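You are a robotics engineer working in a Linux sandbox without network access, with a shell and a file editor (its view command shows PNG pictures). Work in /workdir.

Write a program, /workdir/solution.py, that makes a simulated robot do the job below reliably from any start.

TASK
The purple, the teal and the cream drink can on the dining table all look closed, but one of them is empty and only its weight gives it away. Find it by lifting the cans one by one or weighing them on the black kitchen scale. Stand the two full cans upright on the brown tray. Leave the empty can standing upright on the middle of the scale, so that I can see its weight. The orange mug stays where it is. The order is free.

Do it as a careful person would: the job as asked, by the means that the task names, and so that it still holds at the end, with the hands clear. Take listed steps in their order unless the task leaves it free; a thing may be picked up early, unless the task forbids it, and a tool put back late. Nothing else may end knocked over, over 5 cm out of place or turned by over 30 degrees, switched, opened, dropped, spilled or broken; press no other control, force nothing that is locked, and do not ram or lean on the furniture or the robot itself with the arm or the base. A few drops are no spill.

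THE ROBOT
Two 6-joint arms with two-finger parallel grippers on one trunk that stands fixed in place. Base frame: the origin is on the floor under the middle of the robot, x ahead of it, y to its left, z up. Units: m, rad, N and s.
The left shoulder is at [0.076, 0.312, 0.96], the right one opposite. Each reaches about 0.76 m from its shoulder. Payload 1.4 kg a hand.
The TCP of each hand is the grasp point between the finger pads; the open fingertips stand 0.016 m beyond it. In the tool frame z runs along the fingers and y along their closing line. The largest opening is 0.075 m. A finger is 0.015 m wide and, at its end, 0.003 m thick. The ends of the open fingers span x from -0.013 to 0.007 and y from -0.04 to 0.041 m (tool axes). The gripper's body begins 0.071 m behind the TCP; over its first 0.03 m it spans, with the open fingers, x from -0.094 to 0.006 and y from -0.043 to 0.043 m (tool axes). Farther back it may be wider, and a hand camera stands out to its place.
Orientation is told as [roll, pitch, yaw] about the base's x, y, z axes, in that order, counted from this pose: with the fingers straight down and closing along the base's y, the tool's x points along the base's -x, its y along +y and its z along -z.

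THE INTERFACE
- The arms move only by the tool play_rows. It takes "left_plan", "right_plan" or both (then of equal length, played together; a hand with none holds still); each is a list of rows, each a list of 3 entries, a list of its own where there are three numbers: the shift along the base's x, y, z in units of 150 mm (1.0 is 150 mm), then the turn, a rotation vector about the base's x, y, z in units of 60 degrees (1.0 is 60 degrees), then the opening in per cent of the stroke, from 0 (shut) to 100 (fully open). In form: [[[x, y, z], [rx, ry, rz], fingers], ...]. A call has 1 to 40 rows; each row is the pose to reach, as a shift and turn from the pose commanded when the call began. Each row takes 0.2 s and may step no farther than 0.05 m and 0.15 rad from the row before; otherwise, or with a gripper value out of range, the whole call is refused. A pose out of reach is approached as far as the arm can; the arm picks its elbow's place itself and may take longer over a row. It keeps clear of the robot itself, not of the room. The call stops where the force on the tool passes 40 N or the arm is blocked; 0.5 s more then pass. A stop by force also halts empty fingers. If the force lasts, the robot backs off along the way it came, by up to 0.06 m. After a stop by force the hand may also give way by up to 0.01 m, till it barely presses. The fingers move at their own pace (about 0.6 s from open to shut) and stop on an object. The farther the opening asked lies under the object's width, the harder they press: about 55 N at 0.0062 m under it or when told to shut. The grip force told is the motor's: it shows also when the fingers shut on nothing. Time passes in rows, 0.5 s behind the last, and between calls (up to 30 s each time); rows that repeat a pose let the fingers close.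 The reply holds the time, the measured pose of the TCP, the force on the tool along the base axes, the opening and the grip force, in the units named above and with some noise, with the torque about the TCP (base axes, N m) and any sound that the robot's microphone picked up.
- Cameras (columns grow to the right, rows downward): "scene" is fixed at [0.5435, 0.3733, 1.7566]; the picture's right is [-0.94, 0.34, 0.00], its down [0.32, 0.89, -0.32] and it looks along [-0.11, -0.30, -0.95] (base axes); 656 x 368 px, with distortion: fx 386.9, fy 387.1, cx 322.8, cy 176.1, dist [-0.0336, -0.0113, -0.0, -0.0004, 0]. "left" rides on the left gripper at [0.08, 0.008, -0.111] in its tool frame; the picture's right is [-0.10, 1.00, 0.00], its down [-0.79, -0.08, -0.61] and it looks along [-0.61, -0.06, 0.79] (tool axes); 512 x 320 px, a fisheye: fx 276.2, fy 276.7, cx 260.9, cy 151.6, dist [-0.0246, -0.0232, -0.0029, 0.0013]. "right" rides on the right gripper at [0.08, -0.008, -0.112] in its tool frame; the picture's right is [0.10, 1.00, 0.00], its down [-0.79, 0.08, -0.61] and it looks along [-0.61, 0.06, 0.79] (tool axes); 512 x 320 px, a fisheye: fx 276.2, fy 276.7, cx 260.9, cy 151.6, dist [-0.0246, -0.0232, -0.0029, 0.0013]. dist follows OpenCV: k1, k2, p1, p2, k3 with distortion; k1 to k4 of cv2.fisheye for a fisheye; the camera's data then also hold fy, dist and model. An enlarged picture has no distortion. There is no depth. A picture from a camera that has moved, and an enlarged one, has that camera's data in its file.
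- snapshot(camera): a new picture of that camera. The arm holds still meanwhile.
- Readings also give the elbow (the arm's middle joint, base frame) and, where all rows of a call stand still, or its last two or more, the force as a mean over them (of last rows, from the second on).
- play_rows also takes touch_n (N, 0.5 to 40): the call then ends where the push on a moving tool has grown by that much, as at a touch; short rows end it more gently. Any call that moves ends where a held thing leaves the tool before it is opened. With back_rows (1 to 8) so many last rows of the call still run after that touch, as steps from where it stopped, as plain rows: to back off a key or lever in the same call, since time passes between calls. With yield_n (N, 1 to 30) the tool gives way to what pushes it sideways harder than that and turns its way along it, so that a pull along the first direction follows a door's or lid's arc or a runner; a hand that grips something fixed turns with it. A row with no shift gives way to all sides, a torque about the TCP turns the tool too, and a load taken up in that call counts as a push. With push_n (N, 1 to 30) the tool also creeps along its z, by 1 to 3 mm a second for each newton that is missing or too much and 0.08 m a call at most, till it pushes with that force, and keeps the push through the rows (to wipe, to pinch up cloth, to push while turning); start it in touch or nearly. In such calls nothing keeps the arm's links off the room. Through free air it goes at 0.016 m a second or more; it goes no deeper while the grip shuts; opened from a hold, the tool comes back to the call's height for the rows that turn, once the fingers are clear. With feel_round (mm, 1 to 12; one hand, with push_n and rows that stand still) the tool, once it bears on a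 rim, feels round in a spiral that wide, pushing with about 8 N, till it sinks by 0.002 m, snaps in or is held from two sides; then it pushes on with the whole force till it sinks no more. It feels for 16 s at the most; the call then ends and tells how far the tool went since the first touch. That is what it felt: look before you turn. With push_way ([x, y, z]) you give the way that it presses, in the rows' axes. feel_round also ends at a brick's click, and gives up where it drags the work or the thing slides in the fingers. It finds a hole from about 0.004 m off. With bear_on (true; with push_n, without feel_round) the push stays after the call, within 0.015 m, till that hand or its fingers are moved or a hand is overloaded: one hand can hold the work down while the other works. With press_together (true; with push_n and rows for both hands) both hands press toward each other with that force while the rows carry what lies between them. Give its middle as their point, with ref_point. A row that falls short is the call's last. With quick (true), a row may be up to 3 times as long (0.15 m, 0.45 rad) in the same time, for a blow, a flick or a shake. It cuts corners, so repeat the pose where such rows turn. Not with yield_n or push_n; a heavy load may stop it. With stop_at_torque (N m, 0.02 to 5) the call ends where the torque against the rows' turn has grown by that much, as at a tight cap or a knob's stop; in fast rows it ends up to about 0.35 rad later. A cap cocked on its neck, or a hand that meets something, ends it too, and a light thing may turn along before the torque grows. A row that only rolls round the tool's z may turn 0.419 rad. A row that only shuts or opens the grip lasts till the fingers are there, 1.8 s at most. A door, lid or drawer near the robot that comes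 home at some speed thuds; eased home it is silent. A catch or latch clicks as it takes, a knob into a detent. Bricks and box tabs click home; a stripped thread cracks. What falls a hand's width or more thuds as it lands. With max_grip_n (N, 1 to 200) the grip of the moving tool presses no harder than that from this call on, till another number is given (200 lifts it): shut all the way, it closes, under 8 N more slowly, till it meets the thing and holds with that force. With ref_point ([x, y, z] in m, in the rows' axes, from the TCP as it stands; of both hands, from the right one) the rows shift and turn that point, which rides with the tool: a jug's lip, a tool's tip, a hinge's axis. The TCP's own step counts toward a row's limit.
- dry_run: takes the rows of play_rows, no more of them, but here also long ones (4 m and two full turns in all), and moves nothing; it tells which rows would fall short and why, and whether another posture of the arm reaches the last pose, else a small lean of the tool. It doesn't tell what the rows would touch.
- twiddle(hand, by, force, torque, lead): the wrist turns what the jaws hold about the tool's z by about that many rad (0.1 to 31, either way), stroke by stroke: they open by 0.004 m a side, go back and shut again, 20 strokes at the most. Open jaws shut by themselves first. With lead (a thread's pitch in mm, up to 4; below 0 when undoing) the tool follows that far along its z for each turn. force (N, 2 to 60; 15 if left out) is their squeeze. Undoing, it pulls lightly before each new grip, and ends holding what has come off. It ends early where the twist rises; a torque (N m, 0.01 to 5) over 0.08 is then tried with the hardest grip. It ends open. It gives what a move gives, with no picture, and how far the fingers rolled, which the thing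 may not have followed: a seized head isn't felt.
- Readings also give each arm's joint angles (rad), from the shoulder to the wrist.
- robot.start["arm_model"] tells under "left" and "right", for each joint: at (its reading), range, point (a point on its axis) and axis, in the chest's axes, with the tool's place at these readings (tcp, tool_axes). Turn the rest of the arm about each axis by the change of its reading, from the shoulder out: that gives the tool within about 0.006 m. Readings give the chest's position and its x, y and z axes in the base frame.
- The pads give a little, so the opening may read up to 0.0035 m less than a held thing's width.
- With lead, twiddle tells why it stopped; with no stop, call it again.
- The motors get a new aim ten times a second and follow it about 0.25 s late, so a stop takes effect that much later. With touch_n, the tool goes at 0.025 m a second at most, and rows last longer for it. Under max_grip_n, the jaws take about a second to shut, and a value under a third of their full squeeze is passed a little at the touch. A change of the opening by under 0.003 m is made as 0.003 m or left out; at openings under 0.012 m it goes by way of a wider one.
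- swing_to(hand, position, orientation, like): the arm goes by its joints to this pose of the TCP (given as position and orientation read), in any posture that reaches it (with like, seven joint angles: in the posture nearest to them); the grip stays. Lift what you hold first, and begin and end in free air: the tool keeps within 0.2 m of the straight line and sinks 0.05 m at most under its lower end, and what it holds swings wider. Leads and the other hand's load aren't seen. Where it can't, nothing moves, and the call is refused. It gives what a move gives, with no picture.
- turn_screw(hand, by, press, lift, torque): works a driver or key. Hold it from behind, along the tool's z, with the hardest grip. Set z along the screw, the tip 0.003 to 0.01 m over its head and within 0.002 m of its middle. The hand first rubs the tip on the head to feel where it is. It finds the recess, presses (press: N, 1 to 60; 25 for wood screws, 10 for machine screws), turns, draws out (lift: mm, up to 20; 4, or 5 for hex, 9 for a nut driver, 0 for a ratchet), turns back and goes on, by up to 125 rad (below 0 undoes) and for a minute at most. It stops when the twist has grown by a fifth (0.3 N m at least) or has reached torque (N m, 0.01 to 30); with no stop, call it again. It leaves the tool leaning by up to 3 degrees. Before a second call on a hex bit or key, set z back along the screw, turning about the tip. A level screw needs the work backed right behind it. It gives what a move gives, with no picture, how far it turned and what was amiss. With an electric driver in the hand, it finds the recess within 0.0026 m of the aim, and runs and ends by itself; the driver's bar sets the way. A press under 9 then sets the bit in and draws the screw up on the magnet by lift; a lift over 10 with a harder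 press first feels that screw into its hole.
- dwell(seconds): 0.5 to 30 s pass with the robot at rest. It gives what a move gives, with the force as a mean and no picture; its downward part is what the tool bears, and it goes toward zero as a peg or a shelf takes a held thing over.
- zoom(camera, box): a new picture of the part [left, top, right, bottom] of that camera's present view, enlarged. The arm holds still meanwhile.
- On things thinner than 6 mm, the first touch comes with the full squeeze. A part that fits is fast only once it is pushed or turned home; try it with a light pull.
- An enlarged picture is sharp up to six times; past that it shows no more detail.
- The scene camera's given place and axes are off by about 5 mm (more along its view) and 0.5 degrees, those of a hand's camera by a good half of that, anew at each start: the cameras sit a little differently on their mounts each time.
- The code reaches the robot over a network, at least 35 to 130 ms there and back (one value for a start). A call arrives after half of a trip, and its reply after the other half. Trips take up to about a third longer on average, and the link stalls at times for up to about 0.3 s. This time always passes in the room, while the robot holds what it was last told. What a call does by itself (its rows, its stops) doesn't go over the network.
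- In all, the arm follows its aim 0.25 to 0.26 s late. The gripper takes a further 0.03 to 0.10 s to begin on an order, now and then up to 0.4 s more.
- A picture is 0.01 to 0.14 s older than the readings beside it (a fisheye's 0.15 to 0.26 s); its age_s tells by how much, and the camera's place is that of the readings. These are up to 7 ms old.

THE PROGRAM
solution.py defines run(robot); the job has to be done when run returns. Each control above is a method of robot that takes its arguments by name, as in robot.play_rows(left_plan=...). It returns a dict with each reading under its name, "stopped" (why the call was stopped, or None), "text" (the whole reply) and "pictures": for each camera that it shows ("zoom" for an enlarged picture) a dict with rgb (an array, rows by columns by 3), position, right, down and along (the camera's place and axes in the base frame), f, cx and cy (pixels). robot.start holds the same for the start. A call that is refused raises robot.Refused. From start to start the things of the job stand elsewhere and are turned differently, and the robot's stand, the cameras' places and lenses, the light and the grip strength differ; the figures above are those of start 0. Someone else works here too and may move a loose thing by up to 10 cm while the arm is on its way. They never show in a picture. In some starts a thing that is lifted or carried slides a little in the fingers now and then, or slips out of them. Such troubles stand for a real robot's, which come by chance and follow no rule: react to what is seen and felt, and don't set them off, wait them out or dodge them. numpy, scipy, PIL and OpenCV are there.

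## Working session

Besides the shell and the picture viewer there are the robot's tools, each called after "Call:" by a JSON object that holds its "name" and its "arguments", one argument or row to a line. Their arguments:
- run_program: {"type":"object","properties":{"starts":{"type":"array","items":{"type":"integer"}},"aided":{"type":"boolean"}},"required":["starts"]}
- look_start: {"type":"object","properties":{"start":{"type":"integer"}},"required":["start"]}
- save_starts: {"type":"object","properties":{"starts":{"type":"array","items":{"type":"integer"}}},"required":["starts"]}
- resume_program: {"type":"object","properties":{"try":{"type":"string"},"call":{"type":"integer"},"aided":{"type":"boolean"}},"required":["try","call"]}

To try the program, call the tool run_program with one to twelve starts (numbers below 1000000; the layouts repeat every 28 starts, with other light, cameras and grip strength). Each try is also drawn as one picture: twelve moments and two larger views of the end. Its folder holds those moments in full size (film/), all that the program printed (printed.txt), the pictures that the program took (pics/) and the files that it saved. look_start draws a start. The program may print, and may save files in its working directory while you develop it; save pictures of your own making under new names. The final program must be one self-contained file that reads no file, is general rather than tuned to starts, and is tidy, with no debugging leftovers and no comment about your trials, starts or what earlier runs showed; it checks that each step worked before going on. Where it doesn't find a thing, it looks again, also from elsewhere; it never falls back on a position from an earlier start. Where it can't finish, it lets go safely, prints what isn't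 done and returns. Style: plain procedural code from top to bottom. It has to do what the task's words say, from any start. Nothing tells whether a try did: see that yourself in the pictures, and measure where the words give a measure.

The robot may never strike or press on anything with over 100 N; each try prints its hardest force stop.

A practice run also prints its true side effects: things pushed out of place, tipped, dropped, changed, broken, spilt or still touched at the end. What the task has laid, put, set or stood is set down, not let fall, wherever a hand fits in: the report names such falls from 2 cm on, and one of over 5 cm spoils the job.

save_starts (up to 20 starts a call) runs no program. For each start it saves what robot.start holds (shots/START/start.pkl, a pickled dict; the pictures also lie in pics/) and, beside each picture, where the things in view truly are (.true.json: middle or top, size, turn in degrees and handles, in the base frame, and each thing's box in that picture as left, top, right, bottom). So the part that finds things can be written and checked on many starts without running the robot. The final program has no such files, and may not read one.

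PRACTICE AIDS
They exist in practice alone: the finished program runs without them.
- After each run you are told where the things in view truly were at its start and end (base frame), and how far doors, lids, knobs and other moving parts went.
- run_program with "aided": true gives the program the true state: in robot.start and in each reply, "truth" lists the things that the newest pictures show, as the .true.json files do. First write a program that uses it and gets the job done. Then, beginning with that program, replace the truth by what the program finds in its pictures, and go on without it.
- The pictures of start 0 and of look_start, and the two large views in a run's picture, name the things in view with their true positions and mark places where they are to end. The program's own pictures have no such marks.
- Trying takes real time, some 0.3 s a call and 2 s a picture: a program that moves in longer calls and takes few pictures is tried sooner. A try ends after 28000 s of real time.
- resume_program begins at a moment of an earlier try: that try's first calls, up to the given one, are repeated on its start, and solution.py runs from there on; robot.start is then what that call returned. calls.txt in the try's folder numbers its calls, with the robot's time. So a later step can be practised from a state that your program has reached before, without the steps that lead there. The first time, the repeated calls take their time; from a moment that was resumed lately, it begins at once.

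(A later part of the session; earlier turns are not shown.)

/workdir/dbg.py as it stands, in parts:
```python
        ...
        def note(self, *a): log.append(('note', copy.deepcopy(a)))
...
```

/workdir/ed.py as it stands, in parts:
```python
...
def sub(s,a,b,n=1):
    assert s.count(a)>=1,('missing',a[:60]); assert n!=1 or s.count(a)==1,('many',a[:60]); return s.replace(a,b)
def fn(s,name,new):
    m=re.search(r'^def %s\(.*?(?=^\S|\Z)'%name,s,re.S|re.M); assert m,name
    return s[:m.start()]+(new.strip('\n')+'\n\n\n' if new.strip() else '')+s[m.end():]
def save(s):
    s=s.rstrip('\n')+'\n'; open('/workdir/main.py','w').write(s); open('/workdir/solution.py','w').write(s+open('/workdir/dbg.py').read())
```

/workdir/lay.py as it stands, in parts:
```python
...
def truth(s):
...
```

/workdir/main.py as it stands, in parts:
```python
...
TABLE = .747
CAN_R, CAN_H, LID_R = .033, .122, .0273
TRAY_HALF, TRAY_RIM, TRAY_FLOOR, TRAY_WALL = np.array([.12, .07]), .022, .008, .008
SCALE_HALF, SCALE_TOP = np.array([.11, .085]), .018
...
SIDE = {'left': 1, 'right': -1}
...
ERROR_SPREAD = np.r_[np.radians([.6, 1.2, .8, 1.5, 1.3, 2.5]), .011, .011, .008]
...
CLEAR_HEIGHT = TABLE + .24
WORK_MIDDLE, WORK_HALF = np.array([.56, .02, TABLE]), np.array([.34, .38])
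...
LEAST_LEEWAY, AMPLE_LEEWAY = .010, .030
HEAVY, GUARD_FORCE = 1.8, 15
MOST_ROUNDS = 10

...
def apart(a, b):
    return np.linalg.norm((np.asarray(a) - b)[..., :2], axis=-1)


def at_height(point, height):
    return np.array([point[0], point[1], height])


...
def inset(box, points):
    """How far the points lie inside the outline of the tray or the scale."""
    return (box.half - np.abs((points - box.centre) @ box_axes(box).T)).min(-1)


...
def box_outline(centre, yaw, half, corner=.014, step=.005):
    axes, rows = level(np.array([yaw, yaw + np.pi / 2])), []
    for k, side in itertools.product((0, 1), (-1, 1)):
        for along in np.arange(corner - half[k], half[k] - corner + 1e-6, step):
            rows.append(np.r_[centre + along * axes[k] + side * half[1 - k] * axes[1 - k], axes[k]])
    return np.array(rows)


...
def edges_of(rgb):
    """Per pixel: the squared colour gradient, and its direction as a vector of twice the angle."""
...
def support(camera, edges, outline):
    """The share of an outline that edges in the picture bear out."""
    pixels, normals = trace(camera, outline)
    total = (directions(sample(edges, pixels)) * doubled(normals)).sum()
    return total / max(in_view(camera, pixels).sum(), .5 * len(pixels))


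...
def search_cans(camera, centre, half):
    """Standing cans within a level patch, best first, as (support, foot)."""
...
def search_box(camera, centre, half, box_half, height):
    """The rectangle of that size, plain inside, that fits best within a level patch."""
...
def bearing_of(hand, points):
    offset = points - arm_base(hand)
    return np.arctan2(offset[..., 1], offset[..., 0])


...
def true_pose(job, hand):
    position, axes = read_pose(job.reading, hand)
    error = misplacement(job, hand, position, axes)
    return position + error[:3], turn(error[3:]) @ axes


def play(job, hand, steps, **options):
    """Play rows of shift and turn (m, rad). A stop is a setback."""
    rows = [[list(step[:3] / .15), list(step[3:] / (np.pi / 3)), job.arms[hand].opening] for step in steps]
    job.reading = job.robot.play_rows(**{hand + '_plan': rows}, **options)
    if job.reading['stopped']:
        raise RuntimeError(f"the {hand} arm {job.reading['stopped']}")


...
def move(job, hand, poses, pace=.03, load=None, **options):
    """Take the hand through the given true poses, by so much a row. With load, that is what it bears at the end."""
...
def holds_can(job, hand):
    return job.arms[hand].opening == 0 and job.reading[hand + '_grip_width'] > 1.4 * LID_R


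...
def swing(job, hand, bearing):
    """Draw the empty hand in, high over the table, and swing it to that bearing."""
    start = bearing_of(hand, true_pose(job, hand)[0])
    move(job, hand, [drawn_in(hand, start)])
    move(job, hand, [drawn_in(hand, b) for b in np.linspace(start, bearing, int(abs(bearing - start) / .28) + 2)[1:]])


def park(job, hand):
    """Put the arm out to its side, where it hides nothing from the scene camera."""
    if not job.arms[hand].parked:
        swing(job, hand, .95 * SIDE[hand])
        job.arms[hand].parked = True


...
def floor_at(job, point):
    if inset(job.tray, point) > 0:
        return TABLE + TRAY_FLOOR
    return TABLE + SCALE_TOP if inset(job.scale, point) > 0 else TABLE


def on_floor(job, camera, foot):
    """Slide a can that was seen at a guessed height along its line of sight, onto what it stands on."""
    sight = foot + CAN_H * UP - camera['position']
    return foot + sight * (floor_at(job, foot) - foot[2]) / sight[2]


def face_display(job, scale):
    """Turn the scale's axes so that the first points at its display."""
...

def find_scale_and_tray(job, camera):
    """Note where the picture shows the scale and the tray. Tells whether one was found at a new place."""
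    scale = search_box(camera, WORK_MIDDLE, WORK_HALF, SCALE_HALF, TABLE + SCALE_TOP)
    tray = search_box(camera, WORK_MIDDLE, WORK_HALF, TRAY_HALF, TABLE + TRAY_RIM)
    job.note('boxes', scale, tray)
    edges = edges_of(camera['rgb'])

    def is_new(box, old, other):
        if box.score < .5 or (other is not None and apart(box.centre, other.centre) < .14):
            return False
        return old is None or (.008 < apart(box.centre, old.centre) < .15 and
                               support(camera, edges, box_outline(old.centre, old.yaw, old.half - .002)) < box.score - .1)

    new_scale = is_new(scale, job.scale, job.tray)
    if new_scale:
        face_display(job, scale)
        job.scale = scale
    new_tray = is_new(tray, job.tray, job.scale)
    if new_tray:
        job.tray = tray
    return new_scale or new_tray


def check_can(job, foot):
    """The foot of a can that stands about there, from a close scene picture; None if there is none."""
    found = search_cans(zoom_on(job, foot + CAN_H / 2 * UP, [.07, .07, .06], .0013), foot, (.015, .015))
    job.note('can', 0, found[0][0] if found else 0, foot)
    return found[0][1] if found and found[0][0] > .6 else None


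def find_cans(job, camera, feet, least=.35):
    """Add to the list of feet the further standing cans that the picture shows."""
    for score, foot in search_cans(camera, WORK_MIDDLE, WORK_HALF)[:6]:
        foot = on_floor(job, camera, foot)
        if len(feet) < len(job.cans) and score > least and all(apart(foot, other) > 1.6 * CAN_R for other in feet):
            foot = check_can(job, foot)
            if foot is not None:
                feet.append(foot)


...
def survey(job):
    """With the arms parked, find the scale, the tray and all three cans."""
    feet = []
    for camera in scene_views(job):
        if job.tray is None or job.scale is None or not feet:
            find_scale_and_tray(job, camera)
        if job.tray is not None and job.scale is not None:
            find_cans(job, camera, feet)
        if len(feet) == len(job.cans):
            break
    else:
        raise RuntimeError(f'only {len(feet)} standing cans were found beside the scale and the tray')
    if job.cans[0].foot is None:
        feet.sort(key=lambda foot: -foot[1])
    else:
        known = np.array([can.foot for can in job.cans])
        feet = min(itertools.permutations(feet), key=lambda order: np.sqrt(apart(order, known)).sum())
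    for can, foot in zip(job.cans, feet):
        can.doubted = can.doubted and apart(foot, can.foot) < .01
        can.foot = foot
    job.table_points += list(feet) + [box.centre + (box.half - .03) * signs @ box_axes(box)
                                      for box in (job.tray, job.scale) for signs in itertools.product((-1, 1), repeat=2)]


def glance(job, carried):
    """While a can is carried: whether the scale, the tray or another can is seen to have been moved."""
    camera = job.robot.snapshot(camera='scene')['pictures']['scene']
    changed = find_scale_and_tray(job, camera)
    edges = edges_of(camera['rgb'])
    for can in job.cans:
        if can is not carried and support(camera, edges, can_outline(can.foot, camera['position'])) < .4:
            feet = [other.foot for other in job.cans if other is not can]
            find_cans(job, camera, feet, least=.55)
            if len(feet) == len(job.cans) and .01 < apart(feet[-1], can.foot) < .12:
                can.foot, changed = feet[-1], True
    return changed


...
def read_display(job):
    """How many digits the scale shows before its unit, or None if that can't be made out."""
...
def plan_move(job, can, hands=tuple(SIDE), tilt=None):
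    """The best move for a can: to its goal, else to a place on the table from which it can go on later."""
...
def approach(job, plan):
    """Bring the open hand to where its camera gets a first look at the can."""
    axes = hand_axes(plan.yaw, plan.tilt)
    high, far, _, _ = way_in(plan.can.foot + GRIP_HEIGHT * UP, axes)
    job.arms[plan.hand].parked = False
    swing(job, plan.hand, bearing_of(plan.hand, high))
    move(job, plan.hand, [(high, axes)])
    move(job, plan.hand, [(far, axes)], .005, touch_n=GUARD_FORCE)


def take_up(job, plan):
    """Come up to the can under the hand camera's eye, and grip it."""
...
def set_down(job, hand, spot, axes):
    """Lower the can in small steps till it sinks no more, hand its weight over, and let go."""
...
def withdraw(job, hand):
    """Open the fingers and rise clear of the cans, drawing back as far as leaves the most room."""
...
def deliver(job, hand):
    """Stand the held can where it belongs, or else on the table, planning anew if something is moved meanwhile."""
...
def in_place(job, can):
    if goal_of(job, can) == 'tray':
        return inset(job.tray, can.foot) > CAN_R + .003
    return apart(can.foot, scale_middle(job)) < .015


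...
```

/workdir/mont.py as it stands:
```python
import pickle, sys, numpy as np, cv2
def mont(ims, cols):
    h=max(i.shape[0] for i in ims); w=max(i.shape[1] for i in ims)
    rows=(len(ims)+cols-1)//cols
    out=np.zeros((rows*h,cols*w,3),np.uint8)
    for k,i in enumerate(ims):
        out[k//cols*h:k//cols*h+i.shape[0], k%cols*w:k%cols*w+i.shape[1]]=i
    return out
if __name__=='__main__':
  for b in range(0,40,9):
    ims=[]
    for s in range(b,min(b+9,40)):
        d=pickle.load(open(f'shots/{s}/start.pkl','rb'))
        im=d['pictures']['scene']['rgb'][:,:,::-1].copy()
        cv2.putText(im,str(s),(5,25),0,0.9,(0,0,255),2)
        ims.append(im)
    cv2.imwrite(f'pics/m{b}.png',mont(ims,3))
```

```bash
cd /workdir && for f in dbg.py ed.py lg.py offl.py bt.py lay.py; do echo "== $f"; cat $f; done; ls runs; ls runs/007* | head -40
```

```text
== dbg.py


# ================= practice wrapper
_run = run
def run(robot):
    import pickle, traceback, copy
    log = []
    class Spy:
        start = robot.start
        Refused = robot.Refused
        def note(self, *a): log.append(('note', copy.deepcopy(a)))
        def __getattr__(self, name):
            def call(**kw):
                r = getattr(robot, name)(**kw); log.append((name, kw, r)); return r
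            return call
    log.append(('start', {}, robot.start))
    try: _run(Spy())
    except Exception: print(traceback.format_exc()[-900:])
    finally: pickle.dump(log, open('log.pkl', 'wb'))
== ed.py
import re
def load(): return open('/workdir/main.py').read()
def sub(s,a,b,n=1):
    assert s.count(a)>=1,('missing',a[:60]); assert n!=1 or s.count(a)==1,('many',a[:60]); return s.replace(a,b)
def fn(s,name,new):
    m=re.search(r'^def %s\(.*?(?=^\S|\Z)'%name,s,re.S|re.M); assert m,name
    return s[:m.start()]+(new.strip('\n')+'\n\n\n' if new.strip() else '')+s[m.end():]
def save(s):
    s=s.rstrip('\n')+'\n'; open('/workdir/main.py','w').write(s); open('/workdir/solution.py','w').write(s+open('/workdir/dbg.py').read())
== lg.py
import pickle,sys,glob,numpy as np
np.set_printoptions(precision=3,suppress=True,linewidth=200)
def load(run,s): return pickle.load(open(f'runs/{int(run):03d}_start{s}/log.pkl','rb'))
def mm(v): return ' '.join('%4.0f'%(1e3*x) for x in v)
def mo(v): return mm(v[:3])+' /'+' '.join('%5.1f'%np.degrees(x) for x in v[3:6])
def show(L,skip=(),only=None):
    n=0
    for e in L:
        if e[0]!='note':
            n+=e[0]!='start'
            if e[0]=='play_rows' and e[2]['stopped'] and 'stop' not in skip and (only is None or 'stop' in only): print(n,'STOP',e[2]['stopped'][:150])
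            continue
        k,*a=e[1]
        if k in skip or (only and k not in only): continue
        if k=='boxes': t=' '.join('%.2f %s %.0f'%(b.score,b.centre[:2],np.degrees(b.yaw)) for b in a)
        elif k=='can': t='%.2f %.2f %s'%tuple(a)
        elif k=='sight': t='%s %.2f %s'%(a[0],a[1],mo(a[2]))
        elif k=='sighted': t='%s %.2f full %s  resid %s'%(a[0],a[1],mo(a[2]),mm(a[4]))
        elif k=='held': t='%s %.2f %s  d %s'%(a[0],a[1],mo(a[2]),mm(a[3]))
        elif k=='heft': r=a[1];h=a[0]; t='%s W %.2f F%s w %.4f at %s'%(h,a[3],r[h+'_force'],r[h+'_grip_width'],mm(a[2]))
        elif k=='touch': t='%s  %s'%(np.round(a[1],1),mm(a[2]))
        elif k in('at grip','carried','released'): t=mm(a[1])
        elif k=='inhand': continue
        elif k=='route': t='room %.3f'%a[1]
        elif k=='reading': t=str(a[2:])
        elif k=='plans': t=' | '.join('%s %s t%.0f y%.0f m%.0f'%(p[0],p[1],np.degrees(p[2]),np.degrees(p[3]),p[4]*1e3) for p in a[0])
        else: t=' '.join(str(np.round(x,3)) if isinstance(x,(float,list,np.ndarray)) else str(x) for x in a)
        print(n,k,t)
if __name__=='__main__':
    a=sys.argv; show(load(a[1],a[2]),[x[1:] for x in a[3:] if x[0]=='-'],[x for x in a[3:] if x[0]!='-'] or None)
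== offl.py
import time,sys,numpy as np
from main import *
from lay import truth
import pickle
np.set_printoptions(precision=3,suppress=True,linewidth=170)
def mk(s):
    T=truth(s); g=lambda n:[x for x in T if x['name']==n][0]
    tr,sc=g('amenity tray'),g('kitchen scale')
    job=Record(robot=Record(start=pickle.load(open(f'shots/{s}/start.pkl','rb'))),table_points=[],note=lambda *a:0,
      tray=Record(centre=at_height(tr['centre'],.769),yaw=np.radians(tr['yaw']),half=TRAY_HALF),scale=Record(centre=at_height(sc['centre'],.765),yaw=np.pi/2,half=SCALE_HALF),
      cans=[Record(foot=at_height(x['centre'],TABLE),felt=[],shown=None,doubted=False) for x in sorted([x for x in T if x['name'].endswith(' can')],key=lambda x:-x['centre'][1])],
      arms={h:Record(opening=100,parked=False,looks=[],errors=0*ERROR_SPREAD) for h in SIDE})
    job.table_points=[c.foot for c in job.cans]+[b.centre+(b.half-.03)*sg@box_axes(b) for b in(job.tray,job.scale) for sg in itertools.product((-1,1),repeat=2)]
    return job
if __name__=='__main__':
  E=int(sys.argv[1]); rng=np.random.default_rng(int(sys.argv[2]))
  for s in [int(x) for x in sys.argv[3:]] or range(28):
    job=mk(s); o=f'{s:2}'; t=time.time()
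    if int(sys.argv[2]):
        for a in job.arms.values(): a.errors=ERROR_SPREAD*rng.normal(size=9)*np.r_[[1]*6,[.6]*3]
    for _ in range(9):
        plans=[plan_move(job,c) for c in job.cans if not in_place(job,c)]
        if not plans: break
        p=plans[np.argmax([min(plan.merit, LEAST_LEEWAY) - .001 * k for k, plan in enumerate(plans)])]
        if p.merit<0: o+=' STUCK'; break
        can=p.can; i=[c is can for c in job.cans].index(True)
        can.felt.append(0.1 if i==E else 3.4)
        q=plan_move(job,can,[p.hand],p.tilt)
        route,rm=plan_route(job,p.hand,np.r_[can.foot[:2],p.yaw],np.r_[q.spot[:2],q.end_yaw],p.tilt,q.others)
        o+=' | %d%s>%s t%2.0f m%2.0f/%2.0f r%2.0f'%(i,p.hand[0],{.747:'-',.755:'T',.765:'S'}[round(q.spot[2],3)],np.degrees(p.tilt),p.merit*1e3,q.merit*1e3,rm*1e3)
        can.foot=q.spot
    print(o,'%.0fs'%(time.time()-t))
== bt.py
from lg import *
from main import *
for run,S in((7,(1,3,4,5,6,7,8,9)),):
  for s in S:
    L=load(run,s); o=f'{s}'
    P=[e[2] for e in L if e[0]=='snapshot' and e[1]['camera']=='scene']
    for r in (P[0],P[-1]):
        c=r['pictures']['scene']
        for name,h,z in(('kitchen scale pan',SCALE_HALF,.765),('amenity tray',TRAY_HALF,.769)):
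            b=search_box(c,WORK_MIDDLE,WORK_HALF,h,z); t=[x for x in r['truth'] if x['name']==name][0]
            o+=' %.2f(%2.0f)'%(b.score,1e3*apart(b.centre,t.get('centre') or np.add(t['top'],[0,.018,0])))
        o+=' cans '+' '.join('%.2f%s'%(sc,'*' if any(x['name'].endswith(' can') and apart(x['centre'],f)<.03 for x in r['truth']) else ' ') for sc,f in search_cans(c,WORK_MIDDLE,WORK_HALF)[:4])+' |'
    print(o)
== lay.py
import json, numpy as np, cv2
from mont import mont
L=np.array([.06,.3]);R=np.array([.06,-.3])
def truth(s):
    T={}
    for c in ('left','right','scene'):
        for x in json.load(open(f'shots/{s}/pics/000_{c}.true.json'))['things']:
            T[(x['name'],tuple(x.get('centre',x.get('top'))))]=x
    T=list(T.values())
    if not any(x['name']=='kitchen scale' for x in T):
        p=[x for x in T if x['name']=='kitchen scale pan'][0]
        T.append(dict(name='kitchen scale',centre=[p['top'][0],p['top'][1]+.018,.756],yaw=0,size=[.17,.22,.018],foot_top_z=[.747,.765]))
    return T
if __name__=='__main__':
  ims=[]
  for s in range(28):
    t=truth(s)
    tr=[x for x in t if x['name']=='amenity tray'][0]; pan=np.array([x for x in t if x['name']=='kitchen scale pan'][0]['top'][:2])
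    cans=sorted([np.array(x['centre'][:2]) for x in t if x['name'].endswith(' can')],key=lambda c:-c[1])
    a=np.radians(tr['yaw']);u=np.array([np.cos(a),np.sin(a)]); u*=np.sign(u[0]); c=np.array(tr['centre'][:2])
    n=np.linalg.norm
    gap=min(n(cans[i]-cans[j]) for i in range(3) for j in range(i))
    print(s,'trayL %.2f %.2f R %.2f %.2f'%(n(c-.06*u-L),n(c+.02*u-L),n(c-.06*u-R),n(c+.02*u-R)),'scale L %.2f R %.2f'%(n(pan-L),n(pan-R)),'cans L',[round(float(n(k-L)),2) for k in cans],'R',[round(float(n(k-R)),2) for k in cans],'gap %.3f'%gap, {x['name'] for x in t}-{'amenity tray','kitchen scale pan','drink can','empty can','kitchen scale','kitchen scale tare button'})
    im=np.full((300,280,3),255,np.uint8); P=lambda p:(int(140-p[1]*330),int(295-p[0]*330))
    v=np.array([-u[1],u[0]])
    cv2.polylines(im,[np.array([P(c+i*.12*u+j*.07*v) for i,j in((1,1),(1,-1),(-1,-1),(-1,1))])],True,(0,100,160),2)
    cv2.rectangle(im,P(pan+[.085,.128]),P(pan+[-.085,-.092]),(0,0,0),2)
    for k in cans: cv2.circle(im,P(k),11,(200,0,0),-1)
    for k in (L,R): cv2.circle(im,P(k),5,(0,0,200),-1)
    cv2.putText(im,str(s),(5,20),0,.6,(0,0,0),2); ims.append(im)
  cv2.imwrite('pics/lay.png',mont(ims,7))
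003_start0
004_start2
005_start0
005_start10
005_start12
005_start15
005_start16
005_start2
005_start22
005_start24
005_start4
005_start5
005_start7
005_start8
006_start0
006_start2
006_start5
006_start7
007_start1
007_start3
007_start4
007_start5
007_start6
007_start7
007_start8
007_start9
runs/007_start1:
calls.txt
film
film.png
log.pkl
pics
printed.txt
solution.py

runs/007_start3:
calls.txt
film
film.png
log.pkl
pics
printed.txt
solution.py

runs/007_start4:
calls.txt
film
film.png
log.pkl
pics
printed.txt
solution.py

runs/007_start5:
calls.txt
film
film.png
log.pkl
pics
printed.txt
solution.py

runs/007_start6:
calls.txt
film
film.png
```

```bash
cd /workdir && cat > e1.py <<'EOF'
from ed import *
s=load()
s=fn(s,'find_scale_and_tray','''
def find_scale_and_tray(job, camera):
    """Note where the picture shows the scale and the tray. Tells whether one was found at a new place."""
    edges = edges_of(camera['rgb'])

    def find(old, other, half, height):
        patch = (WORK_MIDDLE, WORK_HALF) if old is None else (old.centre, (.08, .08))
        box = search_box(camera, *patch, half, height)
        stays = -1 if old is None else support(camera, edges, box_outline(old.centre, old.yaw, half - .002))
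        job.note('box', box, stays)
        if box.score < max(.6, stays + .15) or (other is not None and apart(box.centre, other.centre) < .14):
            return None
        return box if old is None or apart(box.centre, old.centre) > .008 else None

    scale = find(job.scale, job.tray, SCALE_HALF, TABLE + SCALE_TOP)
    if scale:
        face_display(job, scale)
        job.scale = scale
    tray = find(job.tray, job.scale, TRAY_HALF, TABLE + TRAY_RIM)
    job.tray = tray or job.tray
    return bool(scale or tray)
''')
s=fn(s,'find_cans','''
def likely_cans(job, camera, least):
    found = search_cans(camera, WORK_MIDDLE, WORK_HALF)[:6]
    return [on_floor(job, camera, foot) for score, foot in found if score > least]


def add_cans(job, feet, guesses):
    """Add to the list of feet those guesses at which a closer look shows a further standing can."""
    for guess in guesses:
        if len(feet) < len(job.cans) and all(apart(guess, other) > 1.6 * CAN_R for other in feet):
            foot = check_can(job, at_height(guess, floor_at(job, guess)))
            if foot is not None:
                feet.append(foot)
''')
s=sub(s,'''        if job.tray is not None and job.scale is not None:
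            find_cans(job, camera, feet)
''','''        if job.tray is not None and job.scale is not None:
            add_cans(job, feet, [can.foot for can in job.cans if can.foot is not None])
            add_cans(job, feet, likely_cans(job, camera, .35))
''')
s=sub(s,"find_cans(job, camera, feet, least=.55)","add_cans(job, feet, likely_cans(job, camera, .55))")
s=sub(s,'''    if job.reading['stopped']:
        raise''','''    if job.reading['stopped']:
        job.arms[hand].load *= holds_can(job, hand)
        raise''')
s=sub(s,'''    job.arms[plan.hand].parked = False
    swing(job, plan.hand, bearing_of(plan.hand, high))
    move(job, plan.hand, [(high, axes)])
''','''    job.arms[plan.hand].parked = False
    swing(job, plan.hand, bearing_of(plan.hand, high))
    move(job, plan.hand, [(high, axes)])
''')
s=fn(s,'recover','''
def clear_hand(job, hand):
    """Put down what the hand still holds, get it out from among the things, and park it."""
    if holds_can(job, hand):
        deliver(job, hand)
    elif job.arms[hand].opening < 100 or true_pose(job, hand)[0][2] < CLEAR_HEIGHT - .03:
        withdraw(job, hand)
    park(job, hand)


def let_go_safely(job, hand):
    """The last resort: stand a held can down right where it is."""
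    if holds_can(job, hand):
        position, axes = true_pose(job, hand)
        foot = position + axes @ job.arms[hand].grip.foot
        set_down(job, hand, at_height(foot, floor_at(job, foot)), axes)
    clear_hand(job, hand)
''')
s=fn(s,'run','''
def work_round(job):
    """Look the table over and move one can on. Tells whether all was already in place."""
    for hand in SIDE:
        clear_hand(job, hand)
    survey(job)
    on_scale = [can for can in job.cans if inset(job.scale, can.foot) > 0]
    if len(on_scale) == 1 and inset(job.scale, on_scale[0].foot) > CAN_R:
        on_scale[0].shown = read_display(job)
    plans = [plan_move(job, can) for can in job.cans if not in_place(job, can)]
    job.note('plans', [(p.hand, str(p.spot[2]), p.tilt, p.yaw, p.merit) for p in plans if p.merit > -1])
    if not plans:
        return True
    plan = plans[np.argmax([min(plan.merit, LEAST_LEEWAY) - .001 * k for k, plan in enumerate(plans)])]
    if plan.merit < 0:
        raise RuntimeError('no arm has room for the next move')
    take_up(job, plan)
    deliver(job, plan.hand)
    return False


def run(robot):
    job = Record(robot=robot, reading=robot.start, tray=None, scale=None, table_points=[], note=getattr(robot, 'note'),
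                 cans=[Record(foot=None, felt=[], shown=None, doubted=False) for _ in range(3)],
                 arms={hand: Record(opening=100, parked=False, grip=None, looks=[], errors=0 * ERROR_SPREAD,
                                    load=0., heading=0) for hand in SIDE})
    for _ in range(MOST_ROUNDS):
        try:
            if work_round(job):
                print('Done.')
                return
        except (RuntimeError, robot.Refused) as setback:
            print('Setback:', str(setback)[:100])
            job.note('setback', str(setback))
    for hand in SIDE:
        try:
            let_go_safely(job, hand)
        except (RuntimeError, robot.Refused) as setback:
            print('Setback:', setback)
    print('Not done')
''')
s=sub(s,"MOST_ROUNDS = 10","MOST_ROUNDS = 12")
save(s)
l=open('lg.py').read()
l=l.replace("        elif k=='can':","        elif k=='box': t='%.2f %s %.0f stays %.2f'%(a[0].score,a[0].centre[:2],np.degrees(a[0].yaw),a[1])\n        elif k=='can':")
open('lg.py','w').write(l)
EOF
python e1.py && python - <<'EOF'
import sys; sys.path.insert(0,'/workdir')
from lay import *
import pickle
for s in range(28):
    t=truth(s); m=[x for x in t if 'mug' in x['name']]
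    r=pickle.load(open(f'shots/{s}/start.pkl','rb'))
    if not m: print(s,'no mug', end='; '); continue
    m=np.array(m[0]['centre'][:2])
    print(s,m.round(2),[ (x['name'][:4],round(float(np.linalg.norm(np.array(x['centre'][:2])-m)),2)) for x in t if x['name'] in('drink can','empty can','amenity tray','kitchen scale') and np.linalg.norm(np.array(x['centre'][:2])-m)<.26], 'z',r['left_position'][2],r['right_position'][2])
EOF
```

```text
0 no mug; 1 no mug; 2 no mug; 3 no mug; 4 no mug; 5 no mug; 6 no mug; 7 no mug; 8 no mug; 9 no mug; 10 no mug; 11 no mug; 12 no mug; 13 no mug; 14 no mug; 15 no mug; 16 no mug; 17 no mug; 18 no mug; 19 no mug; 20 no mug; 21 no mug; 22 no mug; 23 no mug; 24 no mug; 25 no mug; 26 no mug; 27 no mug; 
```

```bash
cd /workdir && python - <<'EOF'
import sys; sys.path.insert(0,'/workdir')
from lay import *
import pickle
print([x['name'] for x in truth(0)])
from lg import load
L=load(7,1); print([x['name'] for x in L[0][2]['truth']])
print([(pickle.load(open(f'shots/{s}/start.pkl','rb'))['left_position'][2],pickle.load(open(f'shots/{s}/start.pkl','rb'))['right_position'][2]) for s in range(28)])
EOF
cat runs/007_start1/printed.txt | head -20
```

```text
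['drink can', 'amenity tray', 'drink can', 'empty can', 'kitchen scale pan', 'kitchen scale tare button', 'kitchen scale']
['drink can', 'amenity tray', 'drink can', 'empty can', 'kitchen scale pan', 'kitchen scale tare button']
[(1.0122, 0.9704), (1.0087, 1.0181), (0.9697, 1.0086), (0.9697, 0.9707), (0.9705, 1.003), (0.971, 0.9711), (0.969, 0.9708), (1.0121, 0.9706), (1.0091, 0.9711), (0.9703, 0.9705), (0.9706, 1.0082), (0.9708, 1.0142), (1.0218, 0.9705), (0.9708, 0.9706), (0.9708, 0.971), (0.9709, 0.9711), (0.9713, 0.9953), (0.996, 0.9717), (0.9705, 1.0166), (0.995, 0.9706), (0.9708, 0.9938), (0.9709, 0.97), (0.9712, 0.9703), (0.971, 0.9909), (1.0246, 0.9707), (0.991, 0.9703), (0.9712, 0.9705), (0.9692, 1.0072)]
the scale and the tray were not both seen
the scale and the tray were not both seen
the scale and the tray were not both seen
```

View /workdir/start0/pics/000_scene.png

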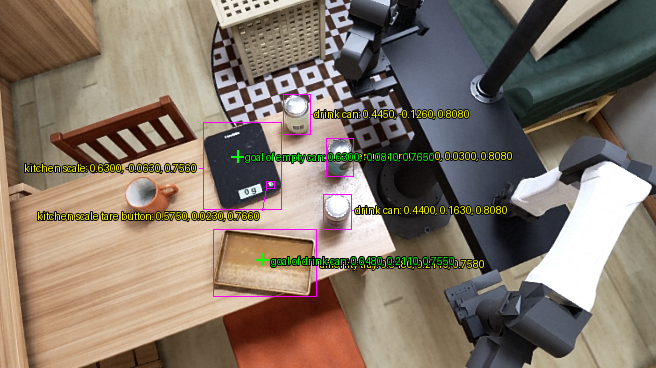

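Call:
{"name": "run_program", "arguments": {
  "starts": [3,7,8,9,14,6],
  "aided": true
}}

```text
start 3: the program ran to its end; ended at 263 s after 344 calls; force stops 0; side effects: none; picture: runs/008_start3/film.png
truly, at the start (base frame, m): drink can middle [0.364, 0.114, 0.808], turned 86.0 degrees; amenity tray middle [0.66, 0.15, 0.758], turned -1.0 degrees; drink can middle [0.472, -0.122, 0.808], turned -109.0 degrees; empty can middle [0.413, -0.003, 0.808], turned -56.0 degrees; kitchen scale pan top [0.63, -0.131, 0.765], turned 180.0 degrees; kitchen scale tare button middle [0.575, -0.027, 0.766], slid to -0.0 (shut 0.0, open 0.002); kitchen scale middle [0.63, -0.113, 0.756], turned 180.0 degrees
truly, at the end (base frame, m): drink can middle [0.699, 0.155, 0.813], turned 140.0 degrees; amenity tray middle [0.66, 0.15, 0.758], turned -1.0 degrees; drink can middle [0.61, 0.149, 0.813], turned -78.0 degrees; empty can middle [0.63, -0.122, 0.826], turned -40.0 degrees; kitchen scale pan top [0.63, -0.131, 0.765], turned 180.0 degrees
truly, parts that move: kitchen scale tare button slides from 0 (shut) to 2 (open) mm: -0 at the start, -0 to -0 on the way, -0 at the end
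Setback: the can is not where it was seen
Setback: only 2 standing cans were found beside the scale and the tray
Setback: only 2 standing cans were found beside the scale and the tray
Setback: only 2 standing cans were found beside the scale and the tray
Setback: only 2 standing cans were found beside the scale and the tray
Setback: only 2 standing cans were found beside the scale and the tray
Setback: only 2 standing cans were found beside the scale and the tray
Setback: only 2 standing cans were found beside the scale and the tray
Setback: only 2 standing cans were found beside the scale and the tray
Not done

start 7: the program ran to its end; ended at 74 s after 53 calls; force stops 0; side effects: none; picture: runs/008_start7/film.png
truly, at the start (base frame, m): drink can middle [0.455, 0.067, 0.808], turned -42.0 degrees; amenity tray middle [0.751, 0.093, 0.758], turned -157.0 degrees; drink can middle [0.441, -0.196, 0.808], turned 139.0 degrees; empty can middle [0.465, -0.046, 0.808], turned -18.0 degrees; kitchen scale pan top [0.63, -0.181, 0.765], turned 180.0 degrees; kitchen scale tare button middle [0.575, -0.077, 0.766], slid to -0.0 (shut 0.0, open 0.002); kitchen scale middle [0.63, -0.163, 0.756], turned 180.0 degrees
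truly, at the end (base frame, m): drink can middle [0.768, 0.116, 0.813], turned -36.0 degrees; amenity tray middle [0.751, 0.093, 0.758], turned -157.0 degrees; drink can middle [0.441, -0.196, 0.808], turned 139.0 degrees; empty can middle [0.465, -0.046, 0.808], turned -18.0 degrees; kitchen scale pan top [0.63, -0.181, 0.765], turned 180.0 degrees; kitchen scale tare button middle [0.575, -0.077, 0.766], slid to -0.0 (shut 0.0, open 0.002); mug middle [0.861, -0.143, 0.793], turned 180.0 degrees; kitchen scale middle [0.63, -0.163, 0.756], turned 180.0 degrees
truly, parts that move: kitchen scale tare button slides from 0 (shut) to 2 (open) mm: -0 at the start, -0 to -0 on the way, -0 at the end
Setback: the left arm stopped in row 3 (left hand): the force on the tool changed by as much as was asked; th
Setback: the left arm stopped in row 3 (left hand): the force on the tool changed by as much as was asked; th
Setback: the left arm stopped in row 3 (left hand): the force on the tool changed by as much as was asked; th
Setback: the left arm stopped in row 3 (left hand): the force on the tool changed by as much as was asked; th
Setback: the left arm stopped in row 3 (left hand): the force on the tool changed by as much as was asked; th
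Setback: the left arm stopped in row 4 (left hand): the force on the tool changed by as much as was asked; th
Setback: the left arm stopped in row 3 (left hand): the force on the tool changed by as much as was asked; th
Setback: the left arm stopped in row 3 (left hand): the force on the tool changed by as much as was asked; th
Setback: the left arm stopped in row 3 (left hand): the force on the tool changed by as much as was asked; th
Setback: the left arm stopped in row 3 (left hand): the force on the tool changed by as much as was asked; th
Setback: the left arm stopped in row 3 (left hand): the force on the tool changed by as much as was asked; th
Setback: the left arm stopped in row 3 (left hand): the force on the tool changed by as much as was asked; th
Setback: the left arm stopped in row 3 (left hand): the force on the tool changed by as much as was asked; the commanded pose now lies on the row's line, as far along as the tool got
Not done

start 8: the program ran to its end; ended at 233 s after 272 calls; force stops 0; side effects: drink can tipped; drink can on the floor; picture: runs/008_start8/film.png
truly, at the start (base frame, m): drink can middle [0.337, 0.153, 0.808], turned 161.0 degrees; amenity tray middle [0.547, 0.137, 0.758], turned 1.0 degrees; drink can middle [0.352, -0.206, 0.808], turned 106.0 degrees; empty can middle [0.407, -0.071, 0.808], turned -8.0 degrees; kitchen scale pan top [0.58, -0.181, 0.765], turned 180.0 degrees; kitchen scale tare button middle [0.525, -0.077, 0.766], slid to -0.0 (shut 0.0, open 0.002); kitchen scale middle [0.58, -0.163, 0.756], turned 180.0 degrees
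truly, at the end (base frame, m): drink can middle [0.589, 0.138, 0.813], turned -178.0 degrees; amenity tray middle [0.547, 0.137, 0.758], turned 1.0 degrees; drink can middle [0.246, -0.272, 0.038], turned -52.0 degrees; empty can middle [0.576, -0.167, 0.826], turned -19.0 degrees; kitchen scale pan top [0.58, -0.181, 0.765], turned 180.0 degrees
truly, parts that move: kitchen scale tare button slides from 0 (shut) to 2 (open) mm: -0 at the start, -0 to -0 on the way, -0 at the end
Setback: the left arm stopped in row 1 (left hand): the held thing left the tool; the commanded pose is now t
Setback: the left arm stopped in row 1 (left hand): the held thing left the tool; the commanded pose is now t
Setback: the left arm stopped in row 6 (left hand): the held thing left the tool; the commanded pose is now t
Setback: the can slipped out of the fingers
Setback: only 2 standing cans were found beside the scale and the tray
Setback: only 2 standing cans were found beside the scale and the tray
Setback: only 2 standing cans were found beside the scale and the tray
Setback: only 2 standing cans were found beside the scale and the tray
Setback: only 2 standing cans were found beside the scale and the tray
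Setback: only 2 standing cans were found beside the scale and the tray
Not done

start 9: the program ran to its end; ended at 206 s after 138 calls; force stops 0; side effects: none; picture: runs/008_start9/film.png
truly, at the start (base frame, m): drink can middle [0.33, 0.172, 0.808], turned -89.0 degrees; amenity tray middle [0.73, 0.136, 0.758], turned -174.0 degrees; drink can middle [0.431, -0.055, 0.808], turned -122.0 degrees; empty can middle [0.326, 0.057, 0.808], turned 14.0 degrees; kitchen scale pan top [0.58, -0.131, 0.765], turned 180.0 degrees; kitchen scale tare button middle [0.525, -0.027, 0.766], slid to -0.0 (shut 0.0, open 0.002); kitchen scale middle [0.58, -0.113, 0.756], turned 180.0 degrees
truly, at the end (base frame, m): drink can middle [0.719, 0.152, 0.813], turned -42.0 degrees; amenity tray middle [0.73, 0.136, 0.758], turned -174.0 degrees; drink can middle [0.665, 0.104, 0.813], turned -59.0 degrees; empty can middle [0.587, -0.126, 0.826], turned -21.0 degrees
truly, parts that move: kitchen scale tare button slides from 0 (shut) to 2 (open) mm: -0 at the start, -0 to -0 on the way, -0 at the end
Setback: the left arm stopped in row 3 (left hand): the force on the tool changed by as much as was asked; th
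Setback: the left arm stopped in row 3 (left hand): the force on the tool changed by as much as was asked; th
Setback: the left arm stopped in row 4 (left hand): the force on the tool changed by as much as was asked; th
Setback: the left arm stopped in row 4 (left hand): the force on the tool changed by as much as was asked; th
Setback: the left arm stopped in row 5 (left hand): the force on the tool changed by as much as was asked; th
Setback: the left arm stopped in row 4 (left hand): the force on the tool changed by as much as was asked; th
Setback: the left arm stopped in row 4 (left hand): the force on the tool changed by as much as was asked; th
Setback: the left arm stopped in row 4 (left hand): the force on the tool changed by as much as was asked; th
Setback: the left arm stopped in row 4 (left hand): the force on the tool changed by as much as was asked; th
Done.

start 14: the program ran to its end; ended at 201 s after 143 calls; force stops 0; side effects: none; picture: runs/008_start14/film.png
truly, at the start (base frame, m): drink can middle [0.393, 0.179, 0.808], turned 42.0 degrees; amenity tray middle [0.724, 0.18, 0.758], turned 175.0 degrees; drink can middle [0.372, -0.093, 0.808], turned -10.0 degrees; empty can middle [0.352, 0.037, 0.808], turned -18.0 degrees; kitchen scale pan top [0.58, -0.081, 0.765], turned 180.0 degrees; kitchen scale tare button middle [0.525, 0.023, 0.766], slid to -0.0 (shut 0.0, open 0.002); kitchen scale middle [0.58, -0.063, 0.756], turned 180.0 degrees
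truly, at the end (base frame, m): drink can middle [0.755, 0.187, 0.813], turned 83.0 degrees; amenity tray middle [0.724, 0.18, 0.758], turned 175.0 degrees; drink can middle [0.671, 0.19, 0.813], turned 33.0 degrees; empty can middle [0.584, -0.072, 0.826], turned -45.0 degrees
truly, parts that move: kitchen scale tare button slides from 0 (shut) to 2 (open) mm: -0 at the start, -0 to -0 on the way, -0 at the end
Setback: the left arm stopped in row 3 (left hand): the force on the tool changed by as much as was asked; th
Setback: the left arm stopped in row 4 (left hand): the force on the tool changed by as much as was asked; th
Setback: the left arm stopped in row 4 (left hand): the force on the tool changed by as much as was asked; th
Setback: the left arm stopped in row 4 (left hand): the force on the tool changed by as much as was asked; th
Setback: the left arm stopped in row 3 (left hand): the force on the tool changed by as much as was asked; th
Setback: the left arm stopped in row 4 (left hand): the force on the tool changed by as much as was asked; th
Setback: the left arm stopped in row 5 (left hand): the force on the tool changed by as much as was asked; th
Setback: the left arm stopped in row 5 (left hand): the force on the tool changed by as much as was asked; th
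Setback: the left arm stopped in row 4 (left hand): the force on the tool changed by as much as was asked; th
Done.

start 6: the program ran to its end; ended at 207 s after 149 calls; force stops 0; side effects: none; picture: runs/008_start6/film.png
truly, at the start (base frame, m): drink can middle [0.496, 0.126, 0.808], turned -140.0 degrees; amenity tray middle [0.7, 0.215, 0.758], turned 11.0 degrees; drink can middle [0.485, -0.077, 0.808], turned -140.0 degrees; empty can middle [0.381, 0.035, 0.808], turned -134.0 degrees; kitchen scale pan top [0.63, -0.081, 0.765], turned 180.0 degrees; kitchen scale tare button middle [0.575, 0.023, 0.766], slid to -0.0 (shut 0.0, open 0.002); kitchen scale middle [0.63, -0.063, 0.756], turned 180.0 degrees
truly, at the end (base frame, m): drink can middle [0.683, 0.236, 0.813], turned -147.0 degrees; amenity tray middle [0.7, 0.215, 0.758], turned 11.0 degrees; drink can middle [0.64, 0.181, 0.813], turned -63.0 degrees; empty can middle [0.635, -0.071, 0.826], turned -139.0 degrees
truly, parts that move: kitchen scale tare button slides from 0 (shut) to 2 (open) mm: -0 at the start, -0 to -0 on the way, -0 at the end
Setback: the can is not where it was seen
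Done.
```

```bash
cd /workdir && python lg.py 8 8 -box -display -can -carried -sighted | cut -c1-190 | head -120
```

```text
9 plans left 0.755 t30 y-39 m31 | left 0.755 t45 y-47 m31 | left 0.755 t45 y-60 m31
14 sight left 0.86   -7    2   -0 /  0.4   1.6  -0.2
14 replan 0.031 0.524 -0.676
16 sight left 0.81    1    1    1 /  0.3   0.7   0.0
18 at grip   -2    1   -0
21 heft left W 2.64 F[-2.1, 0.6, -7.2] w 0.0653 at   -2    3   18
22 heft left W 2.77 F[0.7, -1.3, -7.3] w 0.0653 at   -2   -1   35
23 spot [0.587 0.136 0.755] 0.032 [2.773]
23 route room 0.040
25 slide 0.0 0.9059194
27 slide 0.0 0.9114035
29 slide 0.0 0.905242
32 slide 0.0 0.929628
40 touch [13.9  6.7  5.   3.7 -3.7 -4.5 -4.6]     2   -1   -5
42 released    0   -1    1
50 plans right 0.765 t45 y33 m31 | left 0.755 t45 y-60 m31
55 sight right 0.89   -2  -18  -11 / -2.2   4.5  -1.1
56 replan 0.031 0.785 0.578
58 sight right 0.76    1   -3   -1 / -0.6   0.8  -0.1
60 at grip   -0   -0   -1
63 heft right W -0.30 F[3.0, 0.7, -3.0] w 0.0631 at    6    4   29
64 heft right W 0.13 F[3.0, 0.8, -3.5] w 0.0631 at    1   -0   38
66 spot [ 0.578 -0.178  0.765] 0.032 [0.133]
66 route room 0.041
68 slide 0.0 0.8268395
70 slide 0.0 0.81429553
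72 slide 0.0 0.8822638
75 slide 0.001 0.5718005
84 touch [11.4  7.1  3.7 -0.1 -4.  -4.9 -4.9]     2   -0   -5
86 released   -0   -0   -1
95 reading [np.float32(0.62064135), np.int64(3)]
95 plans left 0.755 t45 y-60 m31
100 sight left 0.80    6    3   -4 /  1.2  -0.2   0.5
100 replan 0.031 0.785 -1.053
102 sight left 0.72    1    3   -3 /  0.0  -0.0   0.1
104 at grip   -0    0   -0
107 heft left W 2.77 F[2.3, -3.2, -5.5] w 0.0653 at   -3    6    3
108 heft left W 3.38 F[0.7, 0.0, -7.6] w 0.0650 at   -0    2   35
109 spot [0.492 0.136 0.755] 0.031 [3.384]
109 route room 0.038
110 STOP stopped in row 1 (left hand): the held thing left the tool; the commanded pose is now the measured one
110 setback the left arm stopped in row 1 (left hand): the held thing left the tool; the commanded pose is now the measured one
111 spot [0.492 0.136 0.755] 0.031 [3.384]
111 route room 0.040
112 STOP stopped in row 1 (left hand): the held thing left the tool; the commanded pose is now the measured one
112 setback the left arm stopped in row 1 (left hand): the held thing left the tool; the commanded pose is now the measured one
113 released    1    1    0
122 reading [np.float32(0.6214216), np.int64(3)]
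122 plans left 0.755 t45 y-60 m31
127 sight left 0.82    0    1   -1 / -0.0  -0.3   0.1
127 replan 0.031 0.785 -1.052
129 sight left 0.73    1    1   -1 / -0.4  -0.2   0.1
131 at grip    0   -1    2
134 heft left W 3.45 F[-0.9, 2.1, -7.3] w 0.0650 at   -4    7    3
135 heft left W 3.98 F[0.7, -0.6, -6.0] w 0.0650 at    1   -0   36
136 spot [0.492 0.136 0.755] 0.031 [3.384 3.98 ]
136 route room 0.038
138 slide 0.001 0.73019665
139 STOP stopped in row 6 (left hand): the held thing left the tool; the commanded pose is now the measured one
139 setback the left arm stopped in row 6 (left hand): the held thing left the tool; the commanded pose is now the measured one
140 spot [0.492 0.136 0.755] 0.031 [3.384 3.98 ]
140 route room 0.040
141 setback the can slipped out of the fingers
142 released   10   -1    7
168 setback only 2 standing cans were found beside the scale and the tray
188 setback only 2 standing cans were found beside the scale and the tray
210 setback only 2 standing cans were found beside the scale and the tray
231 setback only 2 standing cans were found beside the scale and the tray
252 setback only 2 standing cans were found beside the scale and the tray
272 setback only 2 standing cans were found beside the scale and the tray
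```

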